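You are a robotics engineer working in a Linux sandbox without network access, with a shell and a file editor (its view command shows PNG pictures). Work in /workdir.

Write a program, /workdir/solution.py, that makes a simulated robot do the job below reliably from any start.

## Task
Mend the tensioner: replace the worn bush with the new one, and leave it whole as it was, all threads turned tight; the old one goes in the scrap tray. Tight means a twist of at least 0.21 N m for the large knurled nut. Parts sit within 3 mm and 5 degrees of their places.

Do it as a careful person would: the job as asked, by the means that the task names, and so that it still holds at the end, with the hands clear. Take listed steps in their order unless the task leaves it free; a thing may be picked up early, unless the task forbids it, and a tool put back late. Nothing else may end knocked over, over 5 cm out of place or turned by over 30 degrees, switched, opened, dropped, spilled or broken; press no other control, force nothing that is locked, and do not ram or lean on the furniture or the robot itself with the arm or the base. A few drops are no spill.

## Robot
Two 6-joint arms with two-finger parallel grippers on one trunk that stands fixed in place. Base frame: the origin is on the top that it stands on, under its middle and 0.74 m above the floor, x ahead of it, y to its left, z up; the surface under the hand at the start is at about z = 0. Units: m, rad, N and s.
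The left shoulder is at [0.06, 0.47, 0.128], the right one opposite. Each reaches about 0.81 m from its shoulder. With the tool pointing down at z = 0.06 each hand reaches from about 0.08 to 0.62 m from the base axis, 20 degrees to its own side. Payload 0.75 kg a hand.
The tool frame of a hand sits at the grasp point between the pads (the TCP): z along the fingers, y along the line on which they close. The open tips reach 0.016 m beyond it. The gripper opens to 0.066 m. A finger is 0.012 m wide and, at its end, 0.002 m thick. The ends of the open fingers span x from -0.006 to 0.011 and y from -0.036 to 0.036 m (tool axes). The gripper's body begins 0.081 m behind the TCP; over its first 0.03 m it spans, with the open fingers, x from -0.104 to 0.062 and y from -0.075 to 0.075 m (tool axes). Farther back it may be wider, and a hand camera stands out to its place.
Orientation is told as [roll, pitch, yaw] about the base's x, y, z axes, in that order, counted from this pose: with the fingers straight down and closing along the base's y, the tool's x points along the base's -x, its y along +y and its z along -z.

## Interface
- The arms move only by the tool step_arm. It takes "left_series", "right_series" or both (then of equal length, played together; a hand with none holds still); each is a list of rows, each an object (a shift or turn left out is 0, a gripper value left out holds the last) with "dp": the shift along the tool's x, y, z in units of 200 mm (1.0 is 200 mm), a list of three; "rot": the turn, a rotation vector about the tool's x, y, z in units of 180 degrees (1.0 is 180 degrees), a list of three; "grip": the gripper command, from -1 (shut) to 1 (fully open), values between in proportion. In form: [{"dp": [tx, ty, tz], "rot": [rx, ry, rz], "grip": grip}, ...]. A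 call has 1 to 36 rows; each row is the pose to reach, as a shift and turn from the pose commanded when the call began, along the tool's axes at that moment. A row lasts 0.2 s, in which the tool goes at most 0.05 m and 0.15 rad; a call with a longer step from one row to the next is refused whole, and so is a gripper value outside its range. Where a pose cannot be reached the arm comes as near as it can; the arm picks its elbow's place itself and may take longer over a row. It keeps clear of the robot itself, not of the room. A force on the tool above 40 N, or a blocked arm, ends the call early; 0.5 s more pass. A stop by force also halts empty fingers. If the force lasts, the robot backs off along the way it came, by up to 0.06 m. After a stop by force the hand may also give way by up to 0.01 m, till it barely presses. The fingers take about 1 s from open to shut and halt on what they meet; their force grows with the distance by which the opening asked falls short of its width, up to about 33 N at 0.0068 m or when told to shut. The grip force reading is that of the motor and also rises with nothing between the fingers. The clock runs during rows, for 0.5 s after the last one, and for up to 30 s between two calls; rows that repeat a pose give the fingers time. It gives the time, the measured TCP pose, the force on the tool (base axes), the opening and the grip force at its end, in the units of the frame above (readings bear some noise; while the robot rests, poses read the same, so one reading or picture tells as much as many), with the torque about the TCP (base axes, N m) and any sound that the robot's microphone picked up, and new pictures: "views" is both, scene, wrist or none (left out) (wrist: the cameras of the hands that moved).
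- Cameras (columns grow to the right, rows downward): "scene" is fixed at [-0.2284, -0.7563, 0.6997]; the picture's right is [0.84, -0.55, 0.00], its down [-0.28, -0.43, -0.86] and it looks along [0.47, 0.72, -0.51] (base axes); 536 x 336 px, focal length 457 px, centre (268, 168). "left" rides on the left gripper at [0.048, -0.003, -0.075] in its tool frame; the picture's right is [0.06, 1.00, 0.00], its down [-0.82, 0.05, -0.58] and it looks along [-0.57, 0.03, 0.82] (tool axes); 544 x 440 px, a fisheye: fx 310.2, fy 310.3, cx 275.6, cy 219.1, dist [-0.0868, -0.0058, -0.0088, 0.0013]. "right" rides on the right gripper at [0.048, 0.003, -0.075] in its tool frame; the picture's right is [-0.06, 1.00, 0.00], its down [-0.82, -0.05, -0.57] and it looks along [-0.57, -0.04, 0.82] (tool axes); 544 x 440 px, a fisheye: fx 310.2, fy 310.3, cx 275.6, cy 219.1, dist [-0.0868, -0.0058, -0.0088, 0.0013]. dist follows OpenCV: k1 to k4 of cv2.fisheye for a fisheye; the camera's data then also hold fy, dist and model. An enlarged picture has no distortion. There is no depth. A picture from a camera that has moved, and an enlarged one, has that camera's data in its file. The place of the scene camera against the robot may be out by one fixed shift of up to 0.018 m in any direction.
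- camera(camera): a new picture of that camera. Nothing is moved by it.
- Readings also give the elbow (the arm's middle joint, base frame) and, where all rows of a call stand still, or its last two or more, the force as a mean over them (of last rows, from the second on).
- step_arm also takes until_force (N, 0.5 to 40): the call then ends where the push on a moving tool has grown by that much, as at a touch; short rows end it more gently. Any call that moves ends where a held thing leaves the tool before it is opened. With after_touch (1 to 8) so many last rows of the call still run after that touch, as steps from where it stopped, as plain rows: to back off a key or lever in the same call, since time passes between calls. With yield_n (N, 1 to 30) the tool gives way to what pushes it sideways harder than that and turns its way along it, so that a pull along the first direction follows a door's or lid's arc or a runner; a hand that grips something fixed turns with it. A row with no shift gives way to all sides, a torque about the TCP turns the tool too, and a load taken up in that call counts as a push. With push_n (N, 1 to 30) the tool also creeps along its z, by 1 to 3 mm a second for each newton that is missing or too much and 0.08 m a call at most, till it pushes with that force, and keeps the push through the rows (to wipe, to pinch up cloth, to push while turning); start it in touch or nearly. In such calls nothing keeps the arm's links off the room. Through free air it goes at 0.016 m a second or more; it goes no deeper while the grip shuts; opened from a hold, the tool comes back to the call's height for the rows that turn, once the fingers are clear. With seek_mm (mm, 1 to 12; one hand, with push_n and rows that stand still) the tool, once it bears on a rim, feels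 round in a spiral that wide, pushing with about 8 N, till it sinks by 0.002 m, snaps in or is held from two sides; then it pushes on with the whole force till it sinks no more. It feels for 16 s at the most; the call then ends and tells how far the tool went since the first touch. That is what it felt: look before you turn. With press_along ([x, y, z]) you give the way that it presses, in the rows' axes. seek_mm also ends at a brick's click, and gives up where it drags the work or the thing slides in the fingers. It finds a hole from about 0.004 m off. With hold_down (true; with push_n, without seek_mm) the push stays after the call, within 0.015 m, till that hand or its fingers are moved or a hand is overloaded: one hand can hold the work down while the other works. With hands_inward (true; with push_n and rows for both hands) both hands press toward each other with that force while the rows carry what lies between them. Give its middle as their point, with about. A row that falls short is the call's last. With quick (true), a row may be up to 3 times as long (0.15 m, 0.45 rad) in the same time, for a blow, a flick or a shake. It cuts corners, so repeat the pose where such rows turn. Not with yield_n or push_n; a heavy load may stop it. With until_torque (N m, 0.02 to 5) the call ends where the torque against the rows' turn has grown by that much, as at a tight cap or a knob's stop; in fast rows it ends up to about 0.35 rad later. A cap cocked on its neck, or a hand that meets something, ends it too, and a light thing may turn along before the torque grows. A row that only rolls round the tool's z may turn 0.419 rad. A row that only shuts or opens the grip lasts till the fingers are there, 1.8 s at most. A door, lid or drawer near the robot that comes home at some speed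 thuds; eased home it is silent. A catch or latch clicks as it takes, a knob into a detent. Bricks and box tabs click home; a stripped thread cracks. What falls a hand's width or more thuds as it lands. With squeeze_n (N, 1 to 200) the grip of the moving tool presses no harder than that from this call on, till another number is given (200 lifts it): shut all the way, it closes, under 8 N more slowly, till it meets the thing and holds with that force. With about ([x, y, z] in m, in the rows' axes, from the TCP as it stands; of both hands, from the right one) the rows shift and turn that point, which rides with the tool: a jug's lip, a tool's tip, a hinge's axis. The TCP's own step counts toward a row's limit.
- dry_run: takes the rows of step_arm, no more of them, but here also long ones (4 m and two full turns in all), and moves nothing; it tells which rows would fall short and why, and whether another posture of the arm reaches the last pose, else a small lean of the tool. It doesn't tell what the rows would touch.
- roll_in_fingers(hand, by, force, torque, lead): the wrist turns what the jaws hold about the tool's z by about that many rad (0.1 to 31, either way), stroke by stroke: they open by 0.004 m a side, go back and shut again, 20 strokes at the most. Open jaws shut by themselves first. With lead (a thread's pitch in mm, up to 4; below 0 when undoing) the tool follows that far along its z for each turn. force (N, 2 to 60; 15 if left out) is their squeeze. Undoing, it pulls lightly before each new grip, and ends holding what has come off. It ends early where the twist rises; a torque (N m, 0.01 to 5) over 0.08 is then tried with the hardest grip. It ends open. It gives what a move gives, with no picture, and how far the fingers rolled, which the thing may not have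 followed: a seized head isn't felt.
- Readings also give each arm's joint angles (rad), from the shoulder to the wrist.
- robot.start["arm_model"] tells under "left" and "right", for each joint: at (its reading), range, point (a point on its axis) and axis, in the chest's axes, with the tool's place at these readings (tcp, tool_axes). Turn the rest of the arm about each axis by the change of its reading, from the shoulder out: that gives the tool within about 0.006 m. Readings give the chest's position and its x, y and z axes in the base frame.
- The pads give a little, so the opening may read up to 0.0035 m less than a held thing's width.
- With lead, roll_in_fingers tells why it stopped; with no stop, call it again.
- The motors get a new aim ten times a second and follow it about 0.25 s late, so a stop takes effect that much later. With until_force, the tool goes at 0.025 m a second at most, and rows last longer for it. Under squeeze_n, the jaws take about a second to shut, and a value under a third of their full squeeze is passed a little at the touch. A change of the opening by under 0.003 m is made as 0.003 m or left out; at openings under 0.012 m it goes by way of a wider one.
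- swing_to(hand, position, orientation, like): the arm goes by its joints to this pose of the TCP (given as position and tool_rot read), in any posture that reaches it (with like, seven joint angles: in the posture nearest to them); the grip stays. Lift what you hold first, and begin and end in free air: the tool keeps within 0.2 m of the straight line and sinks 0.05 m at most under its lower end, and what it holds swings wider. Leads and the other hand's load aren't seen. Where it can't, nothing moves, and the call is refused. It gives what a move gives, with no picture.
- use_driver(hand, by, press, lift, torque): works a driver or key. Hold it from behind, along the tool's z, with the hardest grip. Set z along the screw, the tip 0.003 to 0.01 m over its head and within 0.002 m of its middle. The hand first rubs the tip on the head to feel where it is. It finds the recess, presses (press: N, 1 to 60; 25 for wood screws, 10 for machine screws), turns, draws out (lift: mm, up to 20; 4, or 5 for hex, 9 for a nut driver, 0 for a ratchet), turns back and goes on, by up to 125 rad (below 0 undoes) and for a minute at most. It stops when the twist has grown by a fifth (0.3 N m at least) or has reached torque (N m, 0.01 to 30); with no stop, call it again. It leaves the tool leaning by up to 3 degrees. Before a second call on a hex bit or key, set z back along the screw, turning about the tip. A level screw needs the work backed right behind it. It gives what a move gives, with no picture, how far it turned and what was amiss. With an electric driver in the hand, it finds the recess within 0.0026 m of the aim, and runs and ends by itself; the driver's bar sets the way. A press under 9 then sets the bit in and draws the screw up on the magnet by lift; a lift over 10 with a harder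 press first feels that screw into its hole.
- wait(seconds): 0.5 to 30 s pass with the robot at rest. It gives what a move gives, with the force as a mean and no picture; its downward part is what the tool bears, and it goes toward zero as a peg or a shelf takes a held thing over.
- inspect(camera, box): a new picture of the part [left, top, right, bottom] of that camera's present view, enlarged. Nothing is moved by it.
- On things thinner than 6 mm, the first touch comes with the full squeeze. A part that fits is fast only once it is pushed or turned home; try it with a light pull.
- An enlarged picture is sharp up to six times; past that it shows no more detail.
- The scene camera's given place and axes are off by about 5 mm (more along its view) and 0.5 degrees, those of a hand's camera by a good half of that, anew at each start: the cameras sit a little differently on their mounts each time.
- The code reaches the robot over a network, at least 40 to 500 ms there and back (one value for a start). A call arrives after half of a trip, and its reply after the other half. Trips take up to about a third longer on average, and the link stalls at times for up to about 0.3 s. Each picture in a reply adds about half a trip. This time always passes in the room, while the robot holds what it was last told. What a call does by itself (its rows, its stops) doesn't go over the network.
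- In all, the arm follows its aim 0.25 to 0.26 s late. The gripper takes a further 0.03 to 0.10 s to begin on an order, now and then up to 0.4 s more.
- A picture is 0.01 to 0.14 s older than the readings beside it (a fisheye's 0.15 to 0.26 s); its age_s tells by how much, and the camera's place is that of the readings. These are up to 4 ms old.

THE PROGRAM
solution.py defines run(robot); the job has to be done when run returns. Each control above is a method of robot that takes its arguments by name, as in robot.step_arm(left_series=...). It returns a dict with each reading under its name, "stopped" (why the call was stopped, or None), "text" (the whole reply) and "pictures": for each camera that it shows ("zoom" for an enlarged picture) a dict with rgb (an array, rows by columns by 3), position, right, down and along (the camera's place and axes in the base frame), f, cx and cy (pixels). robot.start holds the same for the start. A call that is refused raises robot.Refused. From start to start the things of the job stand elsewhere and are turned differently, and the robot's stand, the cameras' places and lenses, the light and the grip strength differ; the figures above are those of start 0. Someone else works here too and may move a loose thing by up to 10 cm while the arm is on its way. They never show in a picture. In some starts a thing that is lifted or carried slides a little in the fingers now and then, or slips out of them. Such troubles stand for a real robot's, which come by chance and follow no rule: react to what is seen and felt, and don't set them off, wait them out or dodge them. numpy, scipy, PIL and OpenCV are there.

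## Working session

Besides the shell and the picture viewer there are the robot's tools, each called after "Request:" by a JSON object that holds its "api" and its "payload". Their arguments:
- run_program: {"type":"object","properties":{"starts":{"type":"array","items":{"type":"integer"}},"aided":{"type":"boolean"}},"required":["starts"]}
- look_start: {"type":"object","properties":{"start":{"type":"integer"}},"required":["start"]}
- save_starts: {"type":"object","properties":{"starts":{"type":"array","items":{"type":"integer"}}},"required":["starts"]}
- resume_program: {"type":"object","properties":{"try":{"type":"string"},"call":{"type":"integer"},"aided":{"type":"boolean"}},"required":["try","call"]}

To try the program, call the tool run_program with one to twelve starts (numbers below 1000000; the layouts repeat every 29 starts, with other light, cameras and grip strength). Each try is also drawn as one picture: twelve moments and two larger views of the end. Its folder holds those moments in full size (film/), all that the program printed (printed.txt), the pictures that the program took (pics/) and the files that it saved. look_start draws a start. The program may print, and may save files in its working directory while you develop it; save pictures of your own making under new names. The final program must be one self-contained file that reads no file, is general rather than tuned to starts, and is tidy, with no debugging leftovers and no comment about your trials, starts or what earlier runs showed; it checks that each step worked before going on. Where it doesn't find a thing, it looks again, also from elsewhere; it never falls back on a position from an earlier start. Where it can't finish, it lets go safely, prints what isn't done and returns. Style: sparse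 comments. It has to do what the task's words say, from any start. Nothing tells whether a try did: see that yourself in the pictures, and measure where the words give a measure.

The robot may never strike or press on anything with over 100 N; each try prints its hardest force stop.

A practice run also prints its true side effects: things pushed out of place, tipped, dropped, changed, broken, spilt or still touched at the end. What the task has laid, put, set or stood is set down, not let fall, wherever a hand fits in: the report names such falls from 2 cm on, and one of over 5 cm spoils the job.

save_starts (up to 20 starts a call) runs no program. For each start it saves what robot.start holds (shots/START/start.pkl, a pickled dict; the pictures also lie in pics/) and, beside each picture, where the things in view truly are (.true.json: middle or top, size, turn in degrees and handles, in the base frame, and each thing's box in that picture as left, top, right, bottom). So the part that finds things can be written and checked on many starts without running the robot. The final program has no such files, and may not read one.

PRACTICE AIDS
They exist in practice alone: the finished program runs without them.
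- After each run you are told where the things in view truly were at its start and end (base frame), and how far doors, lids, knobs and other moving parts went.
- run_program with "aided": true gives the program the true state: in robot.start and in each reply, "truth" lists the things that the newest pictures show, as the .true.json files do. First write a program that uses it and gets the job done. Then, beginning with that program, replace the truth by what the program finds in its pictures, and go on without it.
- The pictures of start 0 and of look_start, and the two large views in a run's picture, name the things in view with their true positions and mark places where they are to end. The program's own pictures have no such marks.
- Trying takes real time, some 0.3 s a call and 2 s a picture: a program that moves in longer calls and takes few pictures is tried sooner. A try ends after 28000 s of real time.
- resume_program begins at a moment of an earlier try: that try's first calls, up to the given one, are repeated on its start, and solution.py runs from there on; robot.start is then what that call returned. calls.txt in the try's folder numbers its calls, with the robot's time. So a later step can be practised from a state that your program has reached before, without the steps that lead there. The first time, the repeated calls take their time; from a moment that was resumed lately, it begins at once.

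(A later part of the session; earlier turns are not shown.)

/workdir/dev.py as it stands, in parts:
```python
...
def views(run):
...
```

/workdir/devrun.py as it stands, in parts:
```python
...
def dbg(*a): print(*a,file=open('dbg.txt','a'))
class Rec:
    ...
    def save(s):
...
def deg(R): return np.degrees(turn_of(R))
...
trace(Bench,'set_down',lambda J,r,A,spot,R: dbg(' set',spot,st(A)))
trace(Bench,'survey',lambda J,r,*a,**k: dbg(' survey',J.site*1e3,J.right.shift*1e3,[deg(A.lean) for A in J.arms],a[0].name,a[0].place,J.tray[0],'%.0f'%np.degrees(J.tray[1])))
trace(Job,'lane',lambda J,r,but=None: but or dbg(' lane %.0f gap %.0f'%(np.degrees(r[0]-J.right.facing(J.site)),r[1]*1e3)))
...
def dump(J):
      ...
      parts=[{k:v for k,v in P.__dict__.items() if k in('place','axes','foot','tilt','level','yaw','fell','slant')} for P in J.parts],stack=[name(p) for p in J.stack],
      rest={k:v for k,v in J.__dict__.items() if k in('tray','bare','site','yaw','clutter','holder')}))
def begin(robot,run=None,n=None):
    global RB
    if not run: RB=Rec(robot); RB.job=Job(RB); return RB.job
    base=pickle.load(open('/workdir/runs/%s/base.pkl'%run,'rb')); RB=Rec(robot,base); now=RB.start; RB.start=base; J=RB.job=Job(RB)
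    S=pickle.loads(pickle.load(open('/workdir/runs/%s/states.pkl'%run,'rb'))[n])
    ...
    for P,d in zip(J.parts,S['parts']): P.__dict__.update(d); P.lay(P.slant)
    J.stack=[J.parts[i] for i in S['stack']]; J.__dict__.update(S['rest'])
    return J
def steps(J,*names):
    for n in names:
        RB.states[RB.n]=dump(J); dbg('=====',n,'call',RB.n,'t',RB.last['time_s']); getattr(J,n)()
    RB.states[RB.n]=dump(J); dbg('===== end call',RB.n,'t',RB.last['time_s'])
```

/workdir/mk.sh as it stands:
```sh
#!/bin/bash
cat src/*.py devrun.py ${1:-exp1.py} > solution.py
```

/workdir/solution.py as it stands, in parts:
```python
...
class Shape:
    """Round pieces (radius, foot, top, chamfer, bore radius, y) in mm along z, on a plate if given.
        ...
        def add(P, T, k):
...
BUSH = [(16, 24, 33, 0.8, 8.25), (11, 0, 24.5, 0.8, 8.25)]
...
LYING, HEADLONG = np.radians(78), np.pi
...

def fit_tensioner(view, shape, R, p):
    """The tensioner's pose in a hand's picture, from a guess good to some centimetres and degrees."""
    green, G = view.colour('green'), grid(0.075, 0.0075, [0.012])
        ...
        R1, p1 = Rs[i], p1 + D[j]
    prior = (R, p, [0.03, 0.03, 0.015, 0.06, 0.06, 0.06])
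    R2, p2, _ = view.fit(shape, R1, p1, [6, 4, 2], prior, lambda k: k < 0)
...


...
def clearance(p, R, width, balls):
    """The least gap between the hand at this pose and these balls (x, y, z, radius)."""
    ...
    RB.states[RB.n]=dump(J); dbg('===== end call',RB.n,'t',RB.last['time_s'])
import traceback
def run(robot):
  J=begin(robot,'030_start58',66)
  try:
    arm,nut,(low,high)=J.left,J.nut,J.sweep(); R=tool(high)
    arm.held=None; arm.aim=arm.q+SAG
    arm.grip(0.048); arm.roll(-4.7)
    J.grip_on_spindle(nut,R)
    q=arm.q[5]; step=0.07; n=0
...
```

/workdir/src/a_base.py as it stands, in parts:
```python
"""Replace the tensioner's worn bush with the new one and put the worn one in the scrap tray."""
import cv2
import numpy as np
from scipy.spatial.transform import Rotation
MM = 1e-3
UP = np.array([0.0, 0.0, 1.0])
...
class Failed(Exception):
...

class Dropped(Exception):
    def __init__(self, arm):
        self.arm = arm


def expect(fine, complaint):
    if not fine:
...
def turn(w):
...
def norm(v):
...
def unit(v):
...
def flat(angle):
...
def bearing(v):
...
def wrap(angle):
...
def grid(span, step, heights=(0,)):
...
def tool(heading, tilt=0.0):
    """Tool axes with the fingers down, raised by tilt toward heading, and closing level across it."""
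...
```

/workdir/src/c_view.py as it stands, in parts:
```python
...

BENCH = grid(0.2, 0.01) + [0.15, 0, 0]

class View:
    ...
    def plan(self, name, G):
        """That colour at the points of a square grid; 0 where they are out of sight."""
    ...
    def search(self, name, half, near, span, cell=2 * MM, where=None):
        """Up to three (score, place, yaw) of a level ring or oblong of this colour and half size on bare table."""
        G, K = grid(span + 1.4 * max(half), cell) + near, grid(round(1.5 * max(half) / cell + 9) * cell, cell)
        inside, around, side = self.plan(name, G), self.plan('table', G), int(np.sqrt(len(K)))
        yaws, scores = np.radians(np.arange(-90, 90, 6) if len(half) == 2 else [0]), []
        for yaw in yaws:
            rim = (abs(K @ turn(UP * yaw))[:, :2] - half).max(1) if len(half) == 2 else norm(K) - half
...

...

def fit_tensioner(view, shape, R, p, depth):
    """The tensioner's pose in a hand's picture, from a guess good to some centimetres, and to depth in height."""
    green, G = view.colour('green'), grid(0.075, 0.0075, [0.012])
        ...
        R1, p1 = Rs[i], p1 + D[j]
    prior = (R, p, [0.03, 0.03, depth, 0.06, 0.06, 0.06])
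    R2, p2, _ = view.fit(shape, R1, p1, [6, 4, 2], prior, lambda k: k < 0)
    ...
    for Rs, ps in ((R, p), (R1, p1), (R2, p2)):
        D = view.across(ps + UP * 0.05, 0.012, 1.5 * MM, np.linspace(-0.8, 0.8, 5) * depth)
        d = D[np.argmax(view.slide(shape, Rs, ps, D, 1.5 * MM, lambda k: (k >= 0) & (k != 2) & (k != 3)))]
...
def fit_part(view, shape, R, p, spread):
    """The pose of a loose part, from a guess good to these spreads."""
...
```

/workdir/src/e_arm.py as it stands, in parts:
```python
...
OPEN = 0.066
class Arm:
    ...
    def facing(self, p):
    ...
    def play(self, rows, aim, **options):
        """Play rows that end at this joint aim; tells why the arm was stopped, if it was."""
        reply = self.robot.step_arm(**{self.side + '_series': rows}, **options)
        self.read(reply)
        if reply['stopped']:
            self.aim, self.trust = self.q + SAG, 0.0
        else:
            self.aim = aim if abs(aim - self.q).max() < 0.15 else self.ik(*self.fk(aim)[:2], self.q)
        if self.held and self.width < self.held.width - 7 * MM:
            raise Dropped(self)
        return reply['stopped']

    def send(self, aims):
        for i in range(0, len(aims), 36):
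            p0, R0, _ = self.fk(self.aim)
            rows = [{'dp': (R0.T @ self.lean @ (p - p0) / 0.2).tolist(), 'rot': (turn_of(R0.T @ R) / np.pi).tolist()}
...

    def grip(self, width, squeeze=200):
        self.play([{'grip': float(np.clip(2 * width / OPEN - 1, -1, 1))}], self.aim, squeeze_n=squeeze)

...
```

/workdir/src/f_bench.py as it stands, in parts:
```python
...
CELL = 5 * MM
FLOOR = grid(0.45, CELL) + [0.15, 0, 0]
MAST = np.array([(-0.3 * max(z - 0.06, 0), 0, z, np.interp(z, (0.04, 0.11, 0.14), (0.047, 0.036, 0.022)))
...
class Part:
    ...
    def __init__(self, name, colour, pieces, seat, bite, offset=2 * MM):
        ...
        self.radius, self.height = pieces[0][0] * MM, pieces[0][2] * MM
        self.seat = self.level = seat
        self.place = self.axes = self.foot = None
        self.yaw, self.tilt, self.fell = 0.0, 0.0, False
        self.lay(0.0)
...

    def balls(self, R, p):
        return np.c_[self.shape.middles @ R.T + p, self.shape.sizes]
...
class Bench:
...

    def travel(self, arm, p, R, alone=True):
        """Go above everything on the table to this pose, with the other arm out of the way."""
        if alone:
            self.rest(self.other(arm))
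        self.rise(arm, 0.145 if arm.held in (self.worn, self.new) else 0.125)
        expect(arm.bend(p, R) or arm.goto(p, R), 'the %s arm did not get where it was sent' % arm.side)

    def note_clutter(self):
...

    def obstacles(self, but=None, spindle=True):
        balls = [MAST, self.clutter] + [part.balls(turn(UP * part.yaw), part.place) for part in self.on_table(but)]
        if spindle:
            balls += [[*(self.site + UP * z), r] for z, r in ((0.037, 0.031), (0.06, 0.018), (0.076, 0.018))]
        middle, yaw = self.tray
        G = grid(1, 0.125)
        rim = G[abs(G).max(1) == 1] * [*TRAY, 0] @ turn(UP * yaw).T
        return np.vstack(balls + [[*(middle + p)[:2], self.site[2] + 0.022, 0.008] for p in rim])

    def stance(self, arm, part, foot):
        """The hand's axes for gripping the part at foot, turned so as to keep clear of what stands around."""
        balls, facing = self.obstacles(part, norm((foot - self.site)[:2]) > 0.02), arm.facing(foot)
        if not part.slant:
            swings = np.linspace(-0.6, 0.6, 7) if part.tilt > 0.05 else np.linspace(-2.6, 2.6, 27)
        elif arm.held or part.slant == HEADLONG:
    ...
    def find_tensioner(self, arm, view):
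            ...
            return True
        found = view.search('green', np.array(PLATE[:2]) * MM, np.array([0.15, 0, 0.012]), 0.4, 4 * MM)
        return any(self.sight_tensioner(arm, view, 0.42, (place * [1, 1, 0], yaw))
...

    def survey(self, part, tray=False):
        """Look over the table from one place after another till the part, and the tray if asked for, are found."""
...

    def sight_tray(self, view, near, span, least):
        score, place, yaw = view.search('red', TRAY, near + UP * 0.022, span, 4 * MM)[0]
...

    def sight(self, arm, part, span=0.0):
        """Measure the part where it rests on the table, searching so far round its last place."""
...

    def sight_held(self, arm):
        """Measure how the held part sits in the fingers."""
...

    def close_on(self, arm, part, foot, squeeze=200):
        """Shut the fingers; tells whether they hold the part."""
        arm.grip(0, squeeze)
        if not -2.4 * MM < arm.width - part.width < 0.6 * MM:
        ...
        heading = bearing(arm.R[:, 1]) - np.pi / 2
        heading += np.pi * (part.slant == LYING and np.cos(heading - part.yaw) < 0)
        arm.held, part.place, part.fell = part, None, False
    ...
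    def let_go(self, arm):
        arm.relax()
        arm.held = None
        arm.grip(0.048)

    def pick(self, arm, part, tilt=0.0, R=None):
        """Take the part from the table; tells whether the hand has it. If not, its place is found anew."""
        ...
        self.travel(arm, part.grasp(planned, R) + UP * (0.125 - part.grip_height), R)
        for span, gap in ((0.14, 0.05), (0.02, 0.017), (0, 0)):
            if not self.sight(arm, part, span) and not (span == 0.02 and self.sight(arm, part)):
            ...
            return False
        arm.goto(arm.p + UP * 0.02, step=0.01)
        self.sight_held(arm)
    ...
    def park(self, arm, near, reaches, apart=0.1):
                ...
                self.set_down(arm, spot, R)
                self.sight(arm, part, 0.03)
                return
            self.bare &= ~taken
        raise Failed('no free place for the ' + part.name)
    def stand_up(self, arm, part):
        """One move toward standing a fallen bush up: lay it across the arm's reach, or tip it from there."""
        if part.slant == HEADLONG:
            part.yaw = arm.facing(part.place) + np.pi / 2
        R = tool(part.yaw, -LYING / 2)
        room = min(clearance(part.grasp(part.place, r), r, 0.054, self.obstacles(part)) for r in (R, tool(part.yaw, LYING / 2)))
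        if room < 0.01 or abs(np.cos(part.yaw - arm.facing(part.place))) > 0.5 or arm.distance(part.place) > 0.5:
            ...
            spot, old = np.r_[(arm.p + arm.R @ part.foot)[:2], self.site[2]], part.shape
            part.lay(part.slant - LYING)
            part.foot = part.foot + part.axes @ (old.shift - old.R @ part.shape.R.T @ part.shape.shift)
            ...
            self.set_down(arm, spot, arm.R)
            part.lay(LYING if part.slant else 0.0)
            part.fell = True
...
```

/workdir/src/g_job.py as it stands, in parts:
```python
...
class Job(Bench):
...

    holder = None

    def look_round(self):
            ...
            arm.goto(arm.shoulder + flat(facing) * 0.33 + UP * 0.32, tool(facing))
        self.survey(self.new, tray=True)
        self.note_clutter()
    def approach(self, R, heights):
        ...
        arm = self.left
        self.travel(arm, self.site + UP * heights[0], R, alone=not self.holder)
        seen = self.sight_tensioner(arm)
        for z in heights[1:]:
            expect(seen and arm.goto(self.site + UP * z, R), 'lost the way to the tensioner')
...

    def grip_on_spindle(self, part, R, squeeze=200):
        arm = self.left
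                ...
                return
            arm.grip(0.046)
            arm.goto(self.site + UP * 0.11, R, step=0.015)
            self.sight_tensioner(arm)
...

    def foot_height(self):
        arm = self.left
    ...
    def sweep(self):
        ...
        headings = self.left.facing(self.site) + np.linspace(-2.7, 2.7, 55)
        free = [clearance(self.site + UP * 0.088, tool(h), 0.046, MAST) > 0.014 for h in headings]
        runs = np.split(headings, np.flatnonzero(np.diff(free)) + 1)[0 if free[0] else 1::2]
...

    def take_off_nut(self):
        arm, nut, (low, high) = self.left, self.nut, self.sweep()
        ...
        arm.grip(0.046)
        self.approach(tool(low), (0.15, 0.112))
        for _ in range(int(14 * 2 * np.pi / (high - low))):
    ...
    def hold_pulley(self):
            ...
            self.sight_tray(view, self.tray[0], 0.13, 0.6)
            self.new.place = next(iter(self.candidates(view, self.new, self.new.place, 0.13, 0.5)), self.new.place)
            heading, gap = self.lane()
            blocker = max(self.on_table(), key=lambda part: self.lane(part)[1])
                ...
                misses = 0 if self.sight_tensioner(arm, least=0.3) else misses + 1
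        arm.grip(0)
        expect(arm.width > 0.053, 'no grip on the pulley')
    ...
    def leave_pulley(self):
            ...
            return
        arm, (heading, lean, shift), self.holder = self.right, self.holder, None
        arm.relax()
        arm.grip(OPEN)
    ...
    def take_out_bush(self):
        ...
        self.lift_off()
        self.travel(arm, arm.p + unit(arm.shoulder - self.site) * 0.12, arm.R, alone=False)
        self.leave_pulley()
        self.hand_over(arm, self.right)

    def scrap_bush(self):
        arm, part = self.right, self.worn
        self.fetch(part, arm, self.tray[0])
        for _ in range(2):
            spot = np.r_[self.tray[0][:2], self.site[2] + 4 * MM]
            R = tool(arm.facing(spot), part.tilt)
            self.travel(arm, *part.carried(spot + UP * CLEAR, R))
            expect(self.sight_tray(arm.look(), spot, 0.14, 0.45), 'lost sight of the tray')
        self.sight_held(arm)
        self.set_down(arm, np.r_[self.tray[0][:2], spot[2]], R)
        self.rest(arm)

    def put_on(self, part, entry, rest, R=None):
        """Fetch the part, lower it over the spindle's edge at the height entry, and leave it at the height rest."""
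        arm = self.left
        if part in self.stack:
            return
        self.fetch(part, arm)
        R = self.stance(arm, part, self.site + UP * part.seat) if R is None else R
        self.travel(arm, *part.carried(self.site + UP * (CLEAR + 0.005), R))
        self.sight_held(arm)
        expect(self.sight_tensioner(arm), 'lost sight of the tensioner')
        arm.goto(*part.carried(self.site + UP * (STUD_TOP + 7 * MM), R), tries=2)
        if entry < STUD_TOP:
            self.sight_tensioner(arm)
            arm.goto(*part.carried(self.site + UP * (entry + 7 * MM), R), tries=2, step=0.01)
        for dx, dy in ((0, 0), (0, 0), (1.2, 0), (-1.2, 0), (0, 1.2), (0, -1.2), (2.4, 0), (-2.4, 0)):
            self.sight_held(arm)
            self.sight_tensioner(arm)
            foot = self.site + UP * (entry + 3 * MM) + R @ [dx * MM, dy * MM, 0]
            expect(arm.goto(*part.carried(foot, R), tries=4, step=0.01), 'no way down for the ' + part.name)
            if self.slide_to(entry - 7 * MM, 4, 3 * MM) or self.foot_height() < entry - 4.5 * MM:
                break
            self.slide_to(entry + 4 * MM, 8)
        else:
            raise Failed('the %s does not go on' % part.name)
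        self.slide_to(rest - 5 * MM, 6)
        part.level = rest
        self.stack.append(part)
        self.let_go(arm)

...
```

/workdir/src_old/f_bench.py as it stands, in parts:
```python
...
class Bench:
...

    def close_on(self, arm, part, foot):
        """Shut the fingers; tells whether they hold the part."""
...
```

View /workdir/pics/a.png

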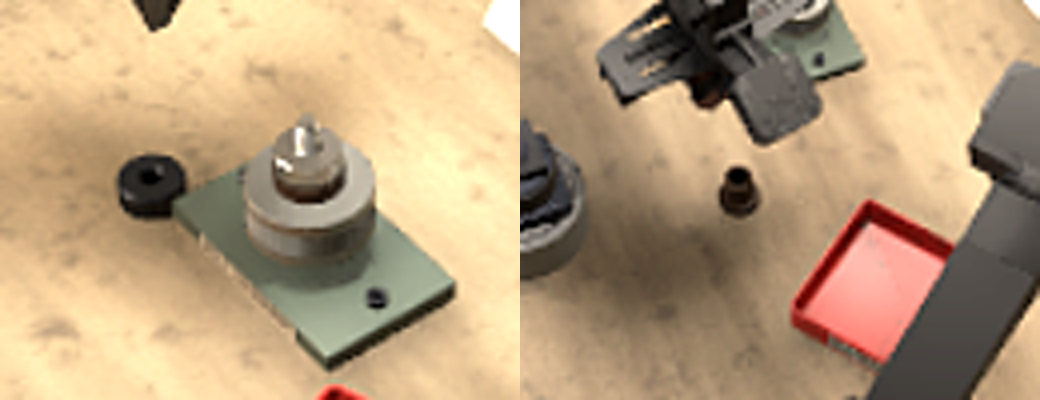

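```bash
cd /workdir; cp -r src src_ctx5; python3 - <<'E'
import re
def sub(f,*pairs):
    s=open(f).read()
    for a,b in pairs:
        assert s.count(a)==1,(f,a,s.count(a))
        s=s.replace(a,b)
    open(f,'w').write(s)
def between(f,a,b,new):
    s=open(f).read(); i=s.index(a); j=s.index(b,i) if b else len(s)
    open(f,'w').write(s[:i]+new+s[j:])
sub('src/a_base.py',('''class Dropped(Exception):
    def __init__(self, arm):
        self.arm = arm


''',''))
sub('src/c_view.py',('''def fit_tensioner(view, shape, R, p, depth):
    """The tensioner's pose in a hand's picture, from a guess good to some centimetres, and to depth in height."""''','''def fit_tensioner(view, shape, R, p):
    """The tensioner's pose in a hand's picture, from a guess good to some centimetres."""'''),
 ('[0.03, 0.03, depth, 0.06','[0.03, 0.03, 0.015, 0.06'),('np.linspace(-0.8, 0.8, 5) * depth','np.linspace(-0.012, 0.012, 5)'),
 ("inside, around, side = self.plan(name, G), self.plan('table', G), int(np.sqrt(len(K)))",
  "inside, around, side = self.plan(name, G), self.plan('table', G), int(np.sqrt(len(K)))\n        if name == 'brown':\n            around = np.maximum(around, self.plan('red', G))"))
sub('src/e_arm.py',('''        reply = self.robot.step_arm(**{self.side + '_series': rows}, **options)
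''','''        try:
            reply = self.robot.step_arm(**{self.side + '_series': rows}, **options)
        except self.robot.Refused as refusal:
            raise Failed('a move of the %s arm was refused: %s' % (self.side, refusal))
'''),('''        if self.held and self.width < self.held.width - 7 * MM:
            raise Dropped(self)
        return reply['stopped']
''','''        if self.slipped():
            raise Failed('the %s slipped out of the fingers' % self.held.name)
        return reply['stopped']

    def slipped(self):
        return self.held and self.width < self.held.width - 7 * MM
'''))
f='src/f_bench.py'
sub(f,('''        self.seat = self.level = seat
''','''        self.seat = self.level = seat
        self.lying = LYING if pieces is BUSH else np.pi / 2
'''),
('''    def balls(self, R, p):''','''    def postures(self):
        """The slants and yaws in which it may be found."""
        if not self.fell:
            return [(self.slant, self.yaw)]
        standing, turns = ([0.0, HEADLONG], range(-9, 9)) if self.pieces is BUSH else ([0.0], range(-4, 5))
        return [(slant, self.yaw) for slant in standing] + [(self.lying, self.yaw + k * np.pi / 9) for k in turns]

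    def balls(self, R, p):'''),
('''    def travel(self, arm, p, R, alone=True):
        """Go above everything on the table to this pose, with the other arm out of the way."""
''','''    def reach(self, arm, p, R, alone=True):
        """Go above everything on the table to this pose, with the other arm out of the way."""
'''),
('''        expect(arm.bend(p, R) or arm.goto(p, R), 'the %s arm did not get where it was sent' % arm.side)
''','''        return arm.bend(p, R) or arm.goto(p, R) or norm(arm.p - p) < 0.018

    def travel(self, arm, p, R, alone=True):
        expect(self.reach(arm, p, R, alone), 'the %s arm did not get where it was sent' % arm.side)
'''),
("part.slant == LYING and np.cos(heading - part.yaw) < 0","part.slant == part.lying and np.cos(heading - part.yaw) < 0"),
('''        arm.relax()
        arm.held = None
        arm.grip(0.048)
''','''        arm.held = None
        arm.relax()
        arm.grip(0.048)
'''),
("                self.sight(arm, part, 0.03)\n                return\n","                return self.locate(arm, part) or self.find(part)\n"),
)
between(f,'    def obstacles(','    def stance(','''    def obstacles(self, but=None, spindle=True):
        G = grid(1, 0.125)
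        square = G[abs(G).max(1) == 1]

        def rim(middle, yaw, half, z):
            return [[*(middle + p)[:2], self.site[2] + z, 0.008] for p in square * [*half, 0] @ turn(UP * yaw).T]
        balls = [MAST, self.clutter, rim(*self.tray, TRAY, 0.022)]
        balls += [part.balls(turn(UP * part.yaw), part.place) for part in self.on_table(but)]
        if spindle:
            balls += [[*(self.site + UP * z), r] for z, r in ((0.037, 0.031), (0.06, 0.018), (0.076, 0.018))]
            balls += [rim(self.site, self.yaw, (0.029, 0.054), 0.005)]
        return np.vstack(balls)

''')
between(f,'    def survey(','    def sight_tray(','''    def lookouts(self):
        """Pictures of the whole table from one place after another, each with the arm that took it."""
        for x, y, swing in LOOKOUTS:
            for arm in self.arms:
                spot = np.array([x, y if arm is self.left else -y - 0.12, 0.3])
                if self.reach(arm, spot, tool(arm.sign * (np.pi / 2 - swing))):
                    yield arm, arm.look()

    def survey(self):
        """Find the tensioner with both hands, the tray, the new bush and the bare parts of the table."""
        seen = set()
        for arm, view in self.lookouts():
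            if self.find_tensioner(arm, view):
                seen.add(arm)
            if self.site is None:
                continue
            floor = MIDDLE + UP * self.site[2]
            self.bare |= view.plan('table', FLOOR + UP * floor[2]) > 0
            self.sight_tray(view, floor, 0.42, 0.55 if self.tray is None else 0.7)
            if self.new.place is None:
                self.seek(arm, view, self.new, floor, 0.42)
            if len(seen) == 2 and self.tray and self.new.place is not None:
                return
        expect(self.site is not None, 'the tensioner was not found')
        expect(self.tray, 'the scrap tray was not found')
        expect(self.new.place is not None, 'the new bush was not found')

''')
between(f,'    def sight(self','    def sight_held(','''    def sight(self, arm, part, guess):
        """Take a close look at this place on the table; tells whether the part rests there."""
        view = arm.look(guess + UP * part.height * 0.7, 0.038)
        fits = [fit_part(view, Shape(*part.pieces, slant=slant), turn(UP * yaw),
                         guess + flat(yaw) * 6 * MM * (slant == LYING and part.fell),
                         [0.01, 0.01, 0.004, 0.02, 0.02, 0.15]) + (slant,) for slant, yaw in part.postures()]
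        R, p, score, slant = max(fits, key=lambda f: f[2])
        if score > 0.3:
            part.place, part.yaw = p, bearing(R[:, 0])
            part.lay(slant)
        return score > 0.3

    def seek(self, arm, view, part, near, span):
        """Search the picture round near for the part's colour and size, and take a close look at what turns up."""
        taken = [(np.zeros(3), 0.05), (self.site, 0.04)] + [(other.place, 0.025) for other in self.on_table(part)]

        def open_to(G):
            reached = np.minimum(self.left.distance(G), self.right.distance(G)) < TILTED_REACH + 0.02
            return np.all([reached] + [norm((G - p)[:, :2]) > r for p, r in taken], 0)
        found = view.search(part.colour, (part.radius,), near + UP * (part.height - 3 * MM), span, where=open_to)
        return any(self.sight(arm, part, np.r_[top[:2], near[2]]) for score, top, _ in found if score > 0.2)

    def locate(self, arm, part):
        """Measure the part at its last place or near it, from where the hand is."""
        return self.sight(arm, part, part.place) or self.seek(arm, arm.look(), part, part.place, 0.14)

    def find(self, part):
        """Look for a lost part from all sides of its last place, and then all over the table."""
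        near, part.fell = np.r_[part.place[:2], self.site[2]], True
        arm = min(self.arms, key=lambda a: a.distance(near))
        arm.grip(OPEN)
        for swing in (0, 1.3, -1.3, 2.5, -2.5):
            heading = arm.facing(near) + swing
            spot, R = near - flat(heading) * 0.08 + UP * 0.22, tool(heading)
            spot -= flat(arm.facing(spot)) * (arm.distance(spot) - np.clip(arm.distance(spot), 0.22, 0.5))
            if clearance(spot, R, OPEN, self.obstacles()) > 0.03 and self.reach(arm, spot, R):
                if self.seek(arm, arm.look(), part, near, 0.25):
                    return
        expect(any(self.seek(arm, view, part, MIDDLE + UP * near[2], 0.42) for arm, view in self.lookouts()),
               'the %s was not found' % part.name)

''')
between(f,'        for span, gap in ((0.14','        arm.goto(arm.p + UP * 0.02, step=0.01)','''        for gap in (0.05, 0.017, 0):
            if not self.locate(arm, part):
                self.find(part)
                return False
            swing = wrap(part.yaw - yaw) * (slant == part.lying)
            if norm((part.place - planned)[:2]) > 0.03 or part.slant != slant or abs(swing) > 0.4:
                return False
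            R, yaw = turn(UP * swing) @ R, part.yaw
            if not arm.goto(part.grasp(part.place, R) + UP * gap, R, tries=1 if gap > 0.02 else 2, step=0.02):
                return False
        if not self.close_on(arm, part, part.place):
            arm.grip(0.054)
            part.fell = True
            return False
''')
sub(f,("FLOOR = grid(0.45, CELL) + [0.15, 0, 0]","FLOOR = grid(0.45, CELL) + MIDDLE"),("np.array([0.15, 0, 0.012])","MIDDLE + UP * 0.012"),
 ('''"""One move toward standing a fallen bush up:''','''"""One move toward standing a fallen part up:'''),
 ("R = tool(part.yaw, -LYING / 2)\n        room = min(clearance(part.grasp(part.place, r), r, 0.054, self.obstacles(part)) for r in (R, tool(part.yaw, LYING / 2)))",
  "R, after = tool(part.yaw, -part.lying / 2), tool(part.yaw, part.lying / 2)\n        room = min(clearance(part.grasp(part.place, r), r, 0.054, self.obstacles(part)) for r in (R, after))"),
 ("part.lay(part.slant - LYING)","part.lay(part.slant - part.lying)"),("part.lay(LYING if part.slant else 0.0)","part.lay(part.lying if part.slant else 0.0)"),
 ("def close_on(self, arm, part, foot, squeeze=200):","def close_on(self, arm, part, foot):"),("arm.grip(0, squeeze)","arm.grip(0)"))
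sub('src/e_arm.py',("def grip(self, width, squeeze=200):","def grip(self, width):"),("self.aim, squeeze_n=squeeze)","self.aim)"))
sub('src/c_view.py',("BENCH = grid(0.2, 0.01) + [0.15, 0, 0]","MIDDLE = np.array([0.15, 0, 0])\nBENCH = grid(0.2, 0.01) + MIDDLE"))

f='src/g_job.py'
sub(f,("    holder = None\n","    holder = stray = None\n"),("self.survey(self.new, tray=True)","self.survey()"),
('''        self.travel(arm, self.site + UP * heights[0], R, alone=not self.holder)
''','''        self.travel(arm, self.site + UP * heights[0], R, alone=not self.holder)
        arm.grip(0.046)
'''),
("        arm.grip(0.046)\n        self.approach(tool(low)","        self.approach(tool(low)"),
("            self.new.place = next(iter(self.candidates(view, self.new, self.new.place, 0.13, 0.5)), self.new.place)\n",
 "            self.seek(arm, view, self.new, self.new.place, 0.13)\n"),
('''        arm, (heading, lean, shift), self.holder = self.right, self.holder, None
''','''        self.travel(self.left, self.site + unit(self.left.shoulder - self.site) * 0.12 + UP * 0.15, self.left.R, alone=False)
        arm, (heading, lean, shift), self.holder = self.right, self.holder, None
'''),
("        self.travel(arm, arm.p + unit(arm.shoulder - self.site) * 0.12, arm.R, alone=False)\n",""),
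)
between(f,'    def grip_on_spindle(','    def foot_height(','''    def grip_on_spindle(self, part, R):
        arm = self.left
        for dz in (0, 1.5 * MM, -1.5 * MM):
            foot = self.site + UP * part.level
            p = part.grasp(foot, R) + UP * dz
            if arm.goto(p, R, tries=3, step=0.015) and abs(arm.p - p).max() < 3 * MM and self.close_on(arm, part, foot):
                return
            arm.grip(0.046)
            arm.goto(self.site + UP * 0.11, R, step=0.015)
            self.sight_tensioner(arm)
        self.stray = part
        raise Failed('no grip on the ' + part.name)

''')
between(f,'        free = [clearance(self.site + UP * 0.088','    def take_off_nut(','''        gaps = np.array([clearance(self.site + UP * 0.088, tool(h), 0.046, MAST) for h in headings])
        free = gaps >= min(0.014, np.convolve(gaps, np.ones(9), 'valid').max() / 9 - 0.002)
        runs = np.split(headings, np.flatnonzero(np.diff(free)) + 1)[0 if free[0] else 1::2]
        return max(runs, key=len)[[0, -1]]

''')
between(f,'    def scrap_bush(',None,'''    def scrap_bush(self):
        arm, part = self.right, self.worn
        for _ in range(3):
            middle, yaw = self.tray
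            if (abs((part.place - middle) @ turn(UP * yaw))[:2] < np.array(TRAY) - 0.012).all():
                return self.rest(arm)
            self.fetch(part, arm, middle)
            for _ in range(2):
                spot = np.r_[self.tray[0][:2], self.site[2] + 4 * MM]
                R = tool(arm.facing(spot), part.tilt)
                self.travel(arm, *part.carried(spot + UP * CLEAR, R))
                expect(self.sight_tray(arm.look(), spot, 0.14, 0.45), 'lost sight of the tray')
            self.sight_held(arm)
            self.set_down(arm, np.r_[self.tray[0][:2], spot[2]], R)
            self.rise(arm, 0.145)
            self.sight_tray(arm.look(), spot, 0.14, 0.45)
            self.locate(arm, part) or self.find(part)
        raise Failed('the worn bush does not stay in the tray')

    def put_on(self, part, entry, rest, R):
        """Fetch the part, lower it over the spindle's edge at the height entry, and leave it at the height rest."""
        arm = self.left
        if part not in self.stack:
            self.fetch(part, arm)
        elif part.level > entry - 4.5 * MM:
            self.approach(R, (0.15, 0.125))
            self.grip_on_spindle(part, R)
            self.lift_off()
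        else:
            return
        self.travel(arm, *part.carried(self.site + UP * (CLEAR + 0.005), R))
        self.sight_held(arm)
        expect(self.sight_tensioner(arm), 'lost sight of the tensioner')
        arm.goto(*part.carried(self.site + UP * (STUD_TOP + 7 * MM), R), tries=2)
        if entry < STUD_TOP:
            self.sight_tensioner(arm)
            arm.goto(*part.carried(self.site + UP * (entry + 7 * MM), R), tries=2, step=0.01)
        for dx, dy in ((0, 0), (0, 0), (1.2, 0), (-1.2, 0), (0, 1.2), (0, -1.2), (2.4, 0), (-2.4, 0)):
            self.sight_held(arm)
            self.sight_tensioner(arm)
            foot = self.site + UP * (entry + 3 * MM) + R @ [dx * MM, dy * MM, 0]
            expect(arm.goto(*part.carried(foot, R), tries=4, step=0.01), 'no way down for the ' + part.name)
            if self.slide_to(entry - 7 * MM, 4, 3 * MM) or self.foot_height() < entry - 4.5 * MM:
                break
            self.slide_to(entry + 4 * MM, 8)
        else:
            raise Failed('the %s does not go on' % part.name)
        self.slide_to(rest - 5 * MM, 6)
        part.level = rest
        self.stack.append(part)
        self.let_go(arm)

    def over_spindle(self):
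        return self.stance(self.left, self.new, self.site + UP * self.new.seat)

    def tips(self):
        return (self.left.p + self.left.R @ TIP - self.site)[2]

    def feel(self, width, height, R):
        """Set the finger tips, this far apart, on what lies at this height or lower; the height they get to."""
        arm = self.left
        arm.goto(self.site + UP * (max(height, self.tips()) + 5 * MM) - R @ TIP, R, step=0.01)
        arm.grip(width)
        arm.goto(self.site + UP * (height + 5 * MM) - R @ TIP, R, tries=3, step=0.01)
        arm.drive(arm.p[2] - 0.06, 2, 3 * MM)
        return self.tips()

    def gauge(self, part, R):
        """Measure the top part's level by touch, against the pulley's face."""
        top = self.feel(0.022, part.level + part.height, R)
        part.level = top - self.feel(0.044, PULLEY_TOP, R) + PULLEY_TOP - part.height
        self.left.goto(self.site + UP * 0.125, R, step=0.015)

    def fit_bush(self):
        arm, new, R = self.left, self.new, self.over_spindle()
        self.put_on(new, JOURNAL_TOP, PULLEY_TOP - 2 * MM, R)
        for most in (16, 20, 24):
            self.approach(R, (0.125,))
            self.feel(0.022, new.level + new.height, R)
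            line, force = arm.p, 6
            for i in range(40):
                before = self.tips()
                if arm.stroke(line, R, -2 * MM, -force, 0.15 * (-1) ** i):
                    break
                force += 2 * (before - self.tips() < 0.5 * MM)
                if force > most:
                    break
            arm.relax()
            new.level = self.tips() - new.height
            self.gauge(new, R)
            if new.level < new.seat + 1.5 * MM:
                new.level = new.seat
                return
        raise Failed('the new bush does not go home')

    def fit_collar(self):
        collar, R = self.collar, self.over_spindle()
        self.put_on(collar, STUD_TOP, collar.seat, R)
        self.gauge(collar, R)
        expect(abs(collar.level - collar.seat) < 3 * MM, 'the collar does not sit on the bush')
        collar.level = collar.seat

    def screw_down(self):
        """Run the nut down fast, bring it up snug slowly, and tighten it with a fresh grip."""
        arm, nut, (low, high) = self.left, self.nut, self.sweep()
        self.approach(tool(high), (0.125, 0.112))
        snug, tight, turns = False, 0.3, 0.0
        while turns < 12:
            free = (nut.level - nut.seat - 0.3 * MM) / PITCH * 2 * np.pi
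            angle, step, torque = (0.6, 0.03, tight) if snug else (free, 0.4, 0.15) if free > 0.5 else (3.4, 0.1, 0.15)
            self.grip_on_spindle(nut, tool(high))
            arm.stroke(arm.p, tool(high), -MM)
            before = arm.q[5]
            held = 'torque' in (arm.roll(min(angle, high - low), step, until_torque=torque) or '')
            angle = abs(arm.q[5] - before)
            self.let_go(arm)
            if snug and held:
                return
            arm.roll(-angle)
            turns += max(angle, 0.5) / (2 * np.pi)
            nut.level = max(nut.level - PITCH * angle / (2 * np.pi), nut.seat)
            snug, tight = held, max(tight - 0.02 * snug, 0.24)
        raise Failed('the nut does not come tight')

    def fit_nut(self):
        nut, R = self.nut, tool(self.sweep()[1])
        self.put_on(nut, STUD_TOP, THREAD_TOP, R)
        self.screw_down()
        self.gauge(nut, R)
        if nut.level > nut.seat + 2.5 * MM:
            self.take_off_nut()
            raise Failed('the nut jams before it is down')

    def trace(self, part):
        """Find out where a part went that left the fingers: onto the spindle or onto the table."""
        if part.place is None or norm((part.place - self.site)[:2]) < 0.025:
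            R, part.place = self.over_spindle(), None
            self.approach(R, (0.15, 0.125))
            self.stack = [other for other in self.stack if other is not part]
            part.level = STUD_TOP
            self.gauge(part, R)
            if part.level > part.seat - 4.5 * MM:
                return self.stack.append(part)
            part.place = self.site
        self.stack = [other for other in self.stack if other is not part]
        self.find(part)

    def clear_hands(self):
        """After a mishap, set down what is held and take the hands off the work."""
        arm = self.right if self.right.held else self.left
        part = arm.held
        if part:
            foot = arm.p + arm.R @ part.foot - self.site
            if arm.slipped() or norm(foot[:2]) < 0.012 and foot[2] < STUD_TOP - 3 * MM:
                self.stray, part.place, part.level = part, self.site + foot * [1, 1, 0], foot[2]
                self.let_go(arm)
        self.leave_pulley()
        if arm.held:
            self.park(arm, arm.p, [(arm, UPRIGHT_REACH)])

    def see_through(self, step):
        """Do this step, starting it afresh after each mishap. Returns the last mishap if it cannot be done."""
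        mishap = None
        for _ in range(5):
            try:
                self.clear_hands()
                if self.stray:
                    self.trace(self.stray)
                    self.stray = None
                step()
                return None
            except Failed as failure:
                mishap = failure
        return mishap

    def withdraw(self):
        with suppress(Failed):
            self.clear_hands()
        for arm in self.arms:
            with suppress(Failed):
                if arm.held:
                    arm.drive(0.0, 2, 6 * MM)
                    self.let_go(arm)
                self.rest(arm)


def run(robot):
    job = Job(robot)
    steps = [job.look_round, job.take_off_nut, job.take_off_collar, job.take_out_bush, job.scrap_bush,
             job.fit_bush, job.fit_collar, job.fit_nut]
    undone = []
    while steps:
        step = steps.pop(0)
        mishap = job.see_through(step)
        if mishap:
            print('Could not %s: %s.' % (step.__name__.replace('_', ' '), mishap))
            undone.append(step)
            if step != job.scrap_bush:
                break
            job.stray = None
    job.withdraw()
    undone = [step.__name__.replace('_', ' ') for step in undone + steps]
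    print('Not done: %s.' % ', '.join(undone) if undone else 'The bush is replaced and the nut is tight.')
''')
sub('src/a_base.py',('import cv2\n','from contextlib import suppress\n\nimport cv2\n'))

sub('devrun.py',("trace(Bench,'survey',lambda J,r,*a,**k: dbg(' survey',J.site*1e3,J.right.shift*1e3,[deg(A.lean) for A in J.arms],a[0].name,a[0].place,J.tray[0],'%.0f'%np.degrees(J.tray[1])))",
"""trace(Bench,'survey',lambda J,r: dbg(' survey',J.site*1e3,J.right.shift*1e3,[deg(A.lean) for A in J.arms],J.new.place,J.tray[0],'%.0f'%np.degrees(J.tray[1])))
trace(Bench,'sight',lambda J,r,A,P,g: dbg('  sight v%d'%(len(RB.views)-1),P.name,r,g*1e3,(P.place-g)*1e3 if r else '','slant %.0f yaw %.0f'%(np.degrees(P.slant),np.degrees(P.yaw)) if P.fell else '','%.2f'%max(f[3] for f in RB.views[-1]['fits'])))
trace(Bench,'find',lambda J,r,P: dbg('## found',P.name,P.place*1e3,np.degrees(P.slant)))
trace(Bench,'pick',lambda J,r,A,P,*a,**k: r or dbg('## no pick',P.name))
trace(Job,'gauge',lambda J,r,P,R: dbg(' gauge',P.name,'%.1f'%(P.level*1e3)))
trace(Job,'feel',lambda J,r,w,h,R: dbg('  feel %.0f -> %.1f'%(h*1e3,r*1e3)))
trace(Job,'sweep',lambda J,r: dbg('  sweep %.1f'%(r[1]-r[0])))
_Fi=Failed.__init__
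def _fi(s,m): _Fi(s,m); dbg('## FAILED',RB.n,m); print('#',RB.n,m)
Failed.__init__=_fi
_see=Job.see_through
def see(J,step):
    RB.states[RB.n]=dump(J); dbg('=====',step.__name__,'call',RB.n,'t',RB.last['time_s']); return _see(J,step)
Job.see_through=see
_ch=Job.clear_hands
def ch(J): RB.states[RB.n]=dump(J); _ch(J)
Job.clear_hands=ch
_run,_Job=run,Job"""),
("if k in('tray','bare','site','yaw','clutter','holder')}))","if k in('tray','bare','site','yaw','clutter','holder')},stray=name(J.stray)))"),
("RB.job=Job(RB); return RB.job","RB.job=_Job(RB); return RB.job"),("J=RB.job=Job(RB)","J=RB.job=_Job(RB)"),
("J.__dict__.update(S['rest'])","J.__dict__.update(S['rest']); J.stray=None if S.get('stray') is None else J.parts[S['stray']]"),
("        RB.states[RB.n]=dump(J); dbg('=====',n,'call',RB.n,'t',RB.last['time_s']); getattr(J,n)()","        if J.see_through(getattr(J,n)): break"))
open('exp_full.py','w').write('''import traceback
def run(robot):
  global Job
  J=begin(robot); Job=lambda r: J
  try: _run(RB)
  except Exception as e: dbg(traceback.format_exc()); print(repr(e))
  finally: dbg('===== end',RB.n,RB.last['time_s']); RB.save()
''')
E
./mk.sh exp_full.py; python3 -m pyflakes solution.py 2>/dev/null | head; python3 -c "exec(open('solution.py').read())" && echo ok
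```

```text
ok
```

```bash
cd /workdir; sed -i 's/arm.drive(arm.p\[2\] - 0.06, 2, 3 \* MM)/arm.drive(arm.p[2] - 0.085, 2, 3 * MM)/' src/g_job.py; ./mk.sh exp_full.py
```

```text
(no output)
```

Request:
{"api": "run_program", "payload": {"starts": [54,47,43,58,1001,1002]}}

```text
start 54: the program ran to its end; ended at 661 s after 500 calls; force stops 0; side effects: none; picture: runs/034_start54/film.png
truly, at the start (base frame, m): jockey pulley middle [0.26, 0.09, 0.037], turned -90.0 degrees; new bush middle [0.361, 0.022, 0.017], turned -32.0 degrees; steel end collar middle [0.26, 0.09, 0.065], turned -90.0 degrees; large knurled nut middle [0.26, 0.09, 0.077], turned -90.0 degrees; worn bush middle [0.26, 0.09, 0.043], turned -90.0 degrees; scrap tray top [0.18, -0.073, 0.004], turned -70.0 degrees; leaflet middle [0.513, -0.048, 0.133], turned -91.0 degrees; scrap tray middle [0.18, -0.073, 0.015], turned -70.0 degrees; axle grease tin middle [0.65, 0.56, 0.035], turned -5.0 degrees
truly, at the end (base frame, m): jockey pulley middle [0.26, 0.09, 0.037], turned -112.0 degrees; new bush middle [0.26, 0.09, 0.043], turned 92.0 degrees; steel end collar middle [0.259, 0.09, 0.065], turned -88.0 degrees; large knurled nut middle [0.26, 0.09, 0.077], turned -101.0 degrees; worn bush middle [0.175, -0.071, 0.021], turned -89.0 degrees; scrap tray top [0.18, -0.073, 0.004], turned -70.0 degrees; scrap tray middle [0.18, -0.073, 0.015], turned -70.0 degrees; leaflet middle [0.513, -0.048, 0.133], turned -91.0 degrees
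The bush is replaced and the nut is tight.

start 47: the program ran to its end; ended at 664 s after 509 calls; force stops 0; side effects: none; picture: runs/034_start47/film.png
truly, at the start (base frame, m): jockey pulley middle [0.26, 0.09, 0.037], turned -90.0 degrees; new bush middle [0.171, 0.081, 0.017], turned 155.0 degrees; steel end collar middle [0.26, 0.09, 0.065], turned -90.0 degrees; large knurled nut middle [0.26, 0.09, 0.077], turned -90.0 degrees; worn bush middle [0.26, 0.09, 0.043], turned -90.0 degrees; scrap tray top [0.325, -0.154, 0.004], turned -92.0 degrees; scrap tray middle [0.325, -0.154, 0.015], turned -92.0 degrees; leaflet middle [0.571, 0.076, 0.133], turned -79.0 degrees
truly, at the end (base frame, m): jockey pulley middle [0.26, 0.09, 0.037], turned -96.0 degrees; new bush middle [0.26, 0.09, 0.043], turned 119.0 degrees; steel end collar middle [0.26, 0.09, 0.065], turned -90.0 degrees; large knurled nut middle [0.26, 0.09, 0.077], turned -83.0 degrees; worn bush middle [0.328, -0.156, 0.021], turned 108.0 degrees; scrap tray middle [0.325, -0.154, 0.015], turned -92.0 degrees; leaflet middle [0.571, 0.076, 0.133], turned -79.0 degrees
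The bush is replaced and the nut is tight.

start 43: the program ran to its end; ended at 843 s after 564 calls; force stops 0; side effects: none; picture: runs/034_start43/film.png
truly, at the start (base frame, m): jockey pulley middle [0.26, 0.09, 0.037], turned -90.0 degrees; new bush middle [0.161, 0.098, 0.017], turned 56.0 degrees; steel end collar middle [0.26, 0.09, 0.065], turned -90.0 degrees; large knurled nut middle [0.26, 0.09, 0.077], turned -90.0 degrees; worn bush middle [0.26, 0.09, 0.043], turned -90.0 degrees; scrap tray top [0.233, -0.179, 0.004], turned -55.0 degrees; leaflet middle [0.518, 0.124, 0.133], turned -78.0 degrees; scrap tray middle [0.233, -0.179, 0.015], turned -55.0 degrees
truly, at the end (base frame, m): jockey pulley middle [0.26, 0.09, 0.037], turned -81.0 degrees; new bush middle [0.26, 0.09, 0.043], turned -18.0 degrees; steel end collar middle [0.26, 0.09, 0.065], turned -90.0 degrees; large knurled nut middle [0.26, 0.09, 0.077], turned -101.0 degrees; worn bush middle [0.231, -0.182, 0.021], turned 8.0 degrees; scrap tray top [0.231, -0.181, 0.004], turned -55.0 degrees; scrap tray middle [0.231, -0.181, 0.015], turned -55.0 degrees; leaflet middle [0.518, 0.124, 0.133], turned -78.0 degrees
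# 214 the worn bush slipped out of the fingers
The bush is replaced and the nut is tight.

start 58: the program ran to its end; ended at 686 s after 505 calls; force stops 0; side effects: none; picture: runs/034_start58/film.png
truly, at the start (base frame, m): jockey pulley middle [0.16, 0.09, 0.037], turned -90.0 degrees; new bush middle [0.075, 0.152, 0.017], turned -11.0 degrees; steel end collar middle [0.16, 0.09, 0.065], turned -90.0 degrees; large knurled nut middle [0.16, 0.09, 0.077], turned -90.0 degrees; worn bush middle [0.16, 0.09, 0.043], turned -90.0 degrees; scrap tray top [0.139, -0.085, 0.004], turned -115.0 degrees; bronze billet middle [0.56, -0.41, 0.031], turned -90.0 degrees; leaflet middle [0.462, 0.148, 0.133], turned -77.0 degrees; axle grease tin middle [0.55, 0.56, 0.035], turned -5.0 degrees
truly, at the end (base frame, m): jockey pulley middle [0.16, 0.09, 0.037], turned -85.0 degrees; new bush middle [0.16, 0.09, 0.043], turned -3.0 degrees; steel end collar middle [0.16, 0.089, 0.065], turned -92.0 degrees; large knurled nut middle [0.16, 0.09, 0.077], turned -111.0 degrees; worn bush middle [0.138, -0.089, 0.021], turned 35.0 degrees; scrap tray top [0.139, -0.085, 0.004], turned -115.0 degrees; leaflet middle [0.462, 0.148, 0.133], turned -77.0 degrees; scrap tray middle [0.139, -0.085, 0.015], turned -115.0 degrees; bronze billet middle [0.56, -0.41, 0.031], turned -90.0 degrees; axle grease tin middle [0.55, 0.56, 0.035], turned -5.0 degrees
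The bush is replaced and the nut is tight.

start 1001: the program ran to its end; ended at 777 s after 551 calls; force stops 0; side effects: none; picture: runs/034_start1001/film.png
truly, at the start (base frame, m): jockey pulley middle [0.21, 0.09, 0.037], turned -90.0 degrees; new bush middle [0.294, 0.091, 0.017], turned -85.0 degrees; steel end collar middle [0.21, 0.09, 0.065], turned -90.0 degrees; large knurled nut middle [0.21, 0.09, 0.077], turned -90.0 degrees; worn bush middle [0.21, 0.09, 0.043], turned -90.0 degrees; scrap tray top [0.299, -0.107, 0.004], turned -75.0 degrees; scrap tray middle [0.299, -0.107, 0.015], turned -75.0 degrees; leaflet middle [0.459, 0.218, 0.133], turned -99.0 degrees
truly, at the end (base frame, m): jockey pulley middle [0.21, 0.09, 0.037], turned -111.0 degrees; new bush middle [0.21, 0.09, 0.043], turned -53.0 degrees; steel end collar middle [0.21, 0.09, 0.065], turned -91.0 degrees; large knurled nut middle [0.21, 0.09, 0.077], turned -89.0 degrees; worn bush middle [0.297, -0.103, 0.021], turned 132.0 degrees; scrap tray top [0.299, -0.107, 0.004], turned -75.0 degrees; leaflet middle [0.459, 0.218, 0.133], turned -99.0 degrees; scrap tray middle [0.299, -0.107, 0.015], turned -75.0 degrees
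The bush is replaced and the nut is tight.

start 1002: the program ran to its end; ended at 786 s after 527 calls; force stops 0; side effects: none; picture: runs/034_start1002/film.png
truly, at the start (base frame, m): jockey pulley middle [0.21, 0.04, 0.037], turned -90.0 degrees; new bush middle [0.129, -0.014, 0.017], turned -30.0 degrees; steel end collar middle [0.21, 0.04, 0.065], turned -90.0 degrees; large knurled nut middle [0.21, 0.04, 0.077], turned -90.0 degrees; worn bush middle [0.21, 0.04, 0.043], turned -90.0 degrees; scrap tray top [0.337, -0.186, 0.004], turned -86.0 degrees; scrap tray middle [0.337, -0.186, 0.015], turned -86.0 degrees; leaflet middle [0.542, -0.063, 0.133], turned -97.0 degrees
truly, at the end (base frame, m): jockey pulley middle [0.21, 0.04, 0.037], turned -82.0 degrees; new bush middle [0.21, 0.04, 0.043], turned -7.0 degrees; steel end collar middle [0.21, 0.04, 0.065], turned -89.0 degrees; large knurled nut middle [0.21, 0.04, 0.077], turned -100.0 degrees; worn bush middle [0.333, -0.183, 0.021], turned 62.0 degrees; scrap tray top [0.337, -0.186, 0.004], turned -86.0 degrees; scrap tray middle [0.337, -0.186, 0.015], turned -86.0 degrees; leaflet middle [0.542, -0.063, 0.133], turned -97.0 degrees
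The bush is replaced and the nut is tight.
```

```bash
cd /workdir; for s in 47 58 1001; do echo == $s; sed -n '/===== fit_nut/,$p' runs/034_start$s/dbg.txt | grep -E 'roll[0-9]|STOP|gauge|feel|sweep' | cut -c1-175 | sed 's/stopped in row/row/; s/(left hand): the torque grew by the amount asked; the commanded pose is now the measured one//' | grep -v ^STOP | tail -9; done; grep -h -E 'gauge|^##' runs/034*/dbg.txt | paste - - - | head -20
```

```text
== 47
 roll5.40 None l #451 t569 p[260.2  92.8  90.5] w31.0 F[ 1.7 -0.8  5.2] T[0.14 0.29 0.07] lag-10
 roll5.40 None l #458 t582 p[259.3  93.3  86.8] w31.0 F[ 1.2 -4.   5.7] T[0.09 0.22 0.04] lag-13
 roll5.30 None l #465 t595 p[259.9  92.5  87.2] w31.0 F[-0.7 -1.7  5. ] T[-0.12  0.07  0.04] lag-8
 roll3.40 None l #473 t613 p[260.6  90.9  87.2] w31.0 F[ 2.8 -7.2  4.5] T[0.26 0.15 0.01] lag-3
 roll3.40 row 24  l #482 t630 p[261.8  91.5  86.5] w31.0 F[0.1 0.1 0.4] 
 roll0.60 row 4  l #491 t640 p[260.8  92.9  87.9] w31.0 F[ 0.8 -2.9  1.1
  feel 84 -> 84.3
  feel 50 -> 50.4
 gauge nut 69.9
== 58
 roll5.40 None l #444 t576 p[154.6  80.3  90.6] w31.0 F[ 0.  -4.   7.6] T[0.17 0.31 0.11] lag-12
 roll5.40 None l #451 t590 p[154.2  80.8  89.9] w30.7 F[-1.2 -1.4  4.6] T[0.   0.18 0.06] lag-8
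 roll5.30 None l #459 t605 p[154.3  80.7  87.6] w31.0 F[ 0.7 -5.7  3.3] T[0.06 0.12 0.02] lag-5
 roll3.40 None l #467 t627 p[154.4  77.6  87.2] w31.0 F[ 0.7 -7.3  3.2] T[-0.04  0.24  0.02] lag-3
 roll3.40 row 25  l #476 t647 p[156.6  77.7  88.3] w31.0 F[-1.   1.  -0.
 roll0.60 row 7  l #485 t660 p[155.8  81.   88.1] w31.0 F[-0.8  5.8 -2.6
  feel 84 -> 83.9
  feel 50 -> 49.9
 gauge nut 70.0
== 1001
 roll5.40 None l #492 t671 p[212.5  89.2  90.1] w31.0 F[-1.8  2.4  3.8] T[-0.41  0.22  0.08] lag-9
 roll5.40 None l #500 t686 p[212.2  89.   88.1] w31.0 F[ 1.4 -2.6  6.2] T[-0.01  0.22  0.1 ] lag-9
 roll5.30 None l #507 t700 p[212.   89.2  87.4] w31.0 F[ 2.  -3.4  6.6] T[0.01 0.28 0.08] lag-6
 roll3.40 None l #515 t721 p[213.1  87.6  87.6] w31.2 F[-0.5  2.2  4.7] T[-0.22  0.38  0.11] lag-8
 roll3.40 row 23  l #524 t738 p[213.5  88.1  86.4] w31.0 F[-0.7  2.1  4.
 roll0.60 row 7  l #532 t751 p[213.5  88.8  87.7] w31.2 F[ 0.   0.8 -1.4
  feel 84 -> 83.3
  feel 50 -> 49.8
 gauge nut 69.4
 gauge new bush 34.5	 gauge new bush 26.2	 gauge collar 59.8
 gauge nut 69.4	## no pick new bush	 gauge new bush 25.9
 gauge collar 59.4	 gauge nut 69.8	## FAILED 214 the worn bush slipped out of the fingers
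## found worn bush [251.01 -87.98  -2.19] 78.0	## no pick worn bush	## found new bush [165.73 170.07  -4.74] 0.0
## no pick new bush	 gauge new bush 26.2	 gauge collar 59.3
 gauge nut 69.9	 gauge new bush 26.2	 gauge collar 59.5
 gauge nut 69.9	 gauge new bush 25.9	 gauge collar 59.3
 gauge nut 69.6	 gauge new bush 25.4	 gauge collar 59.8
 gauge nut 70.0		
```

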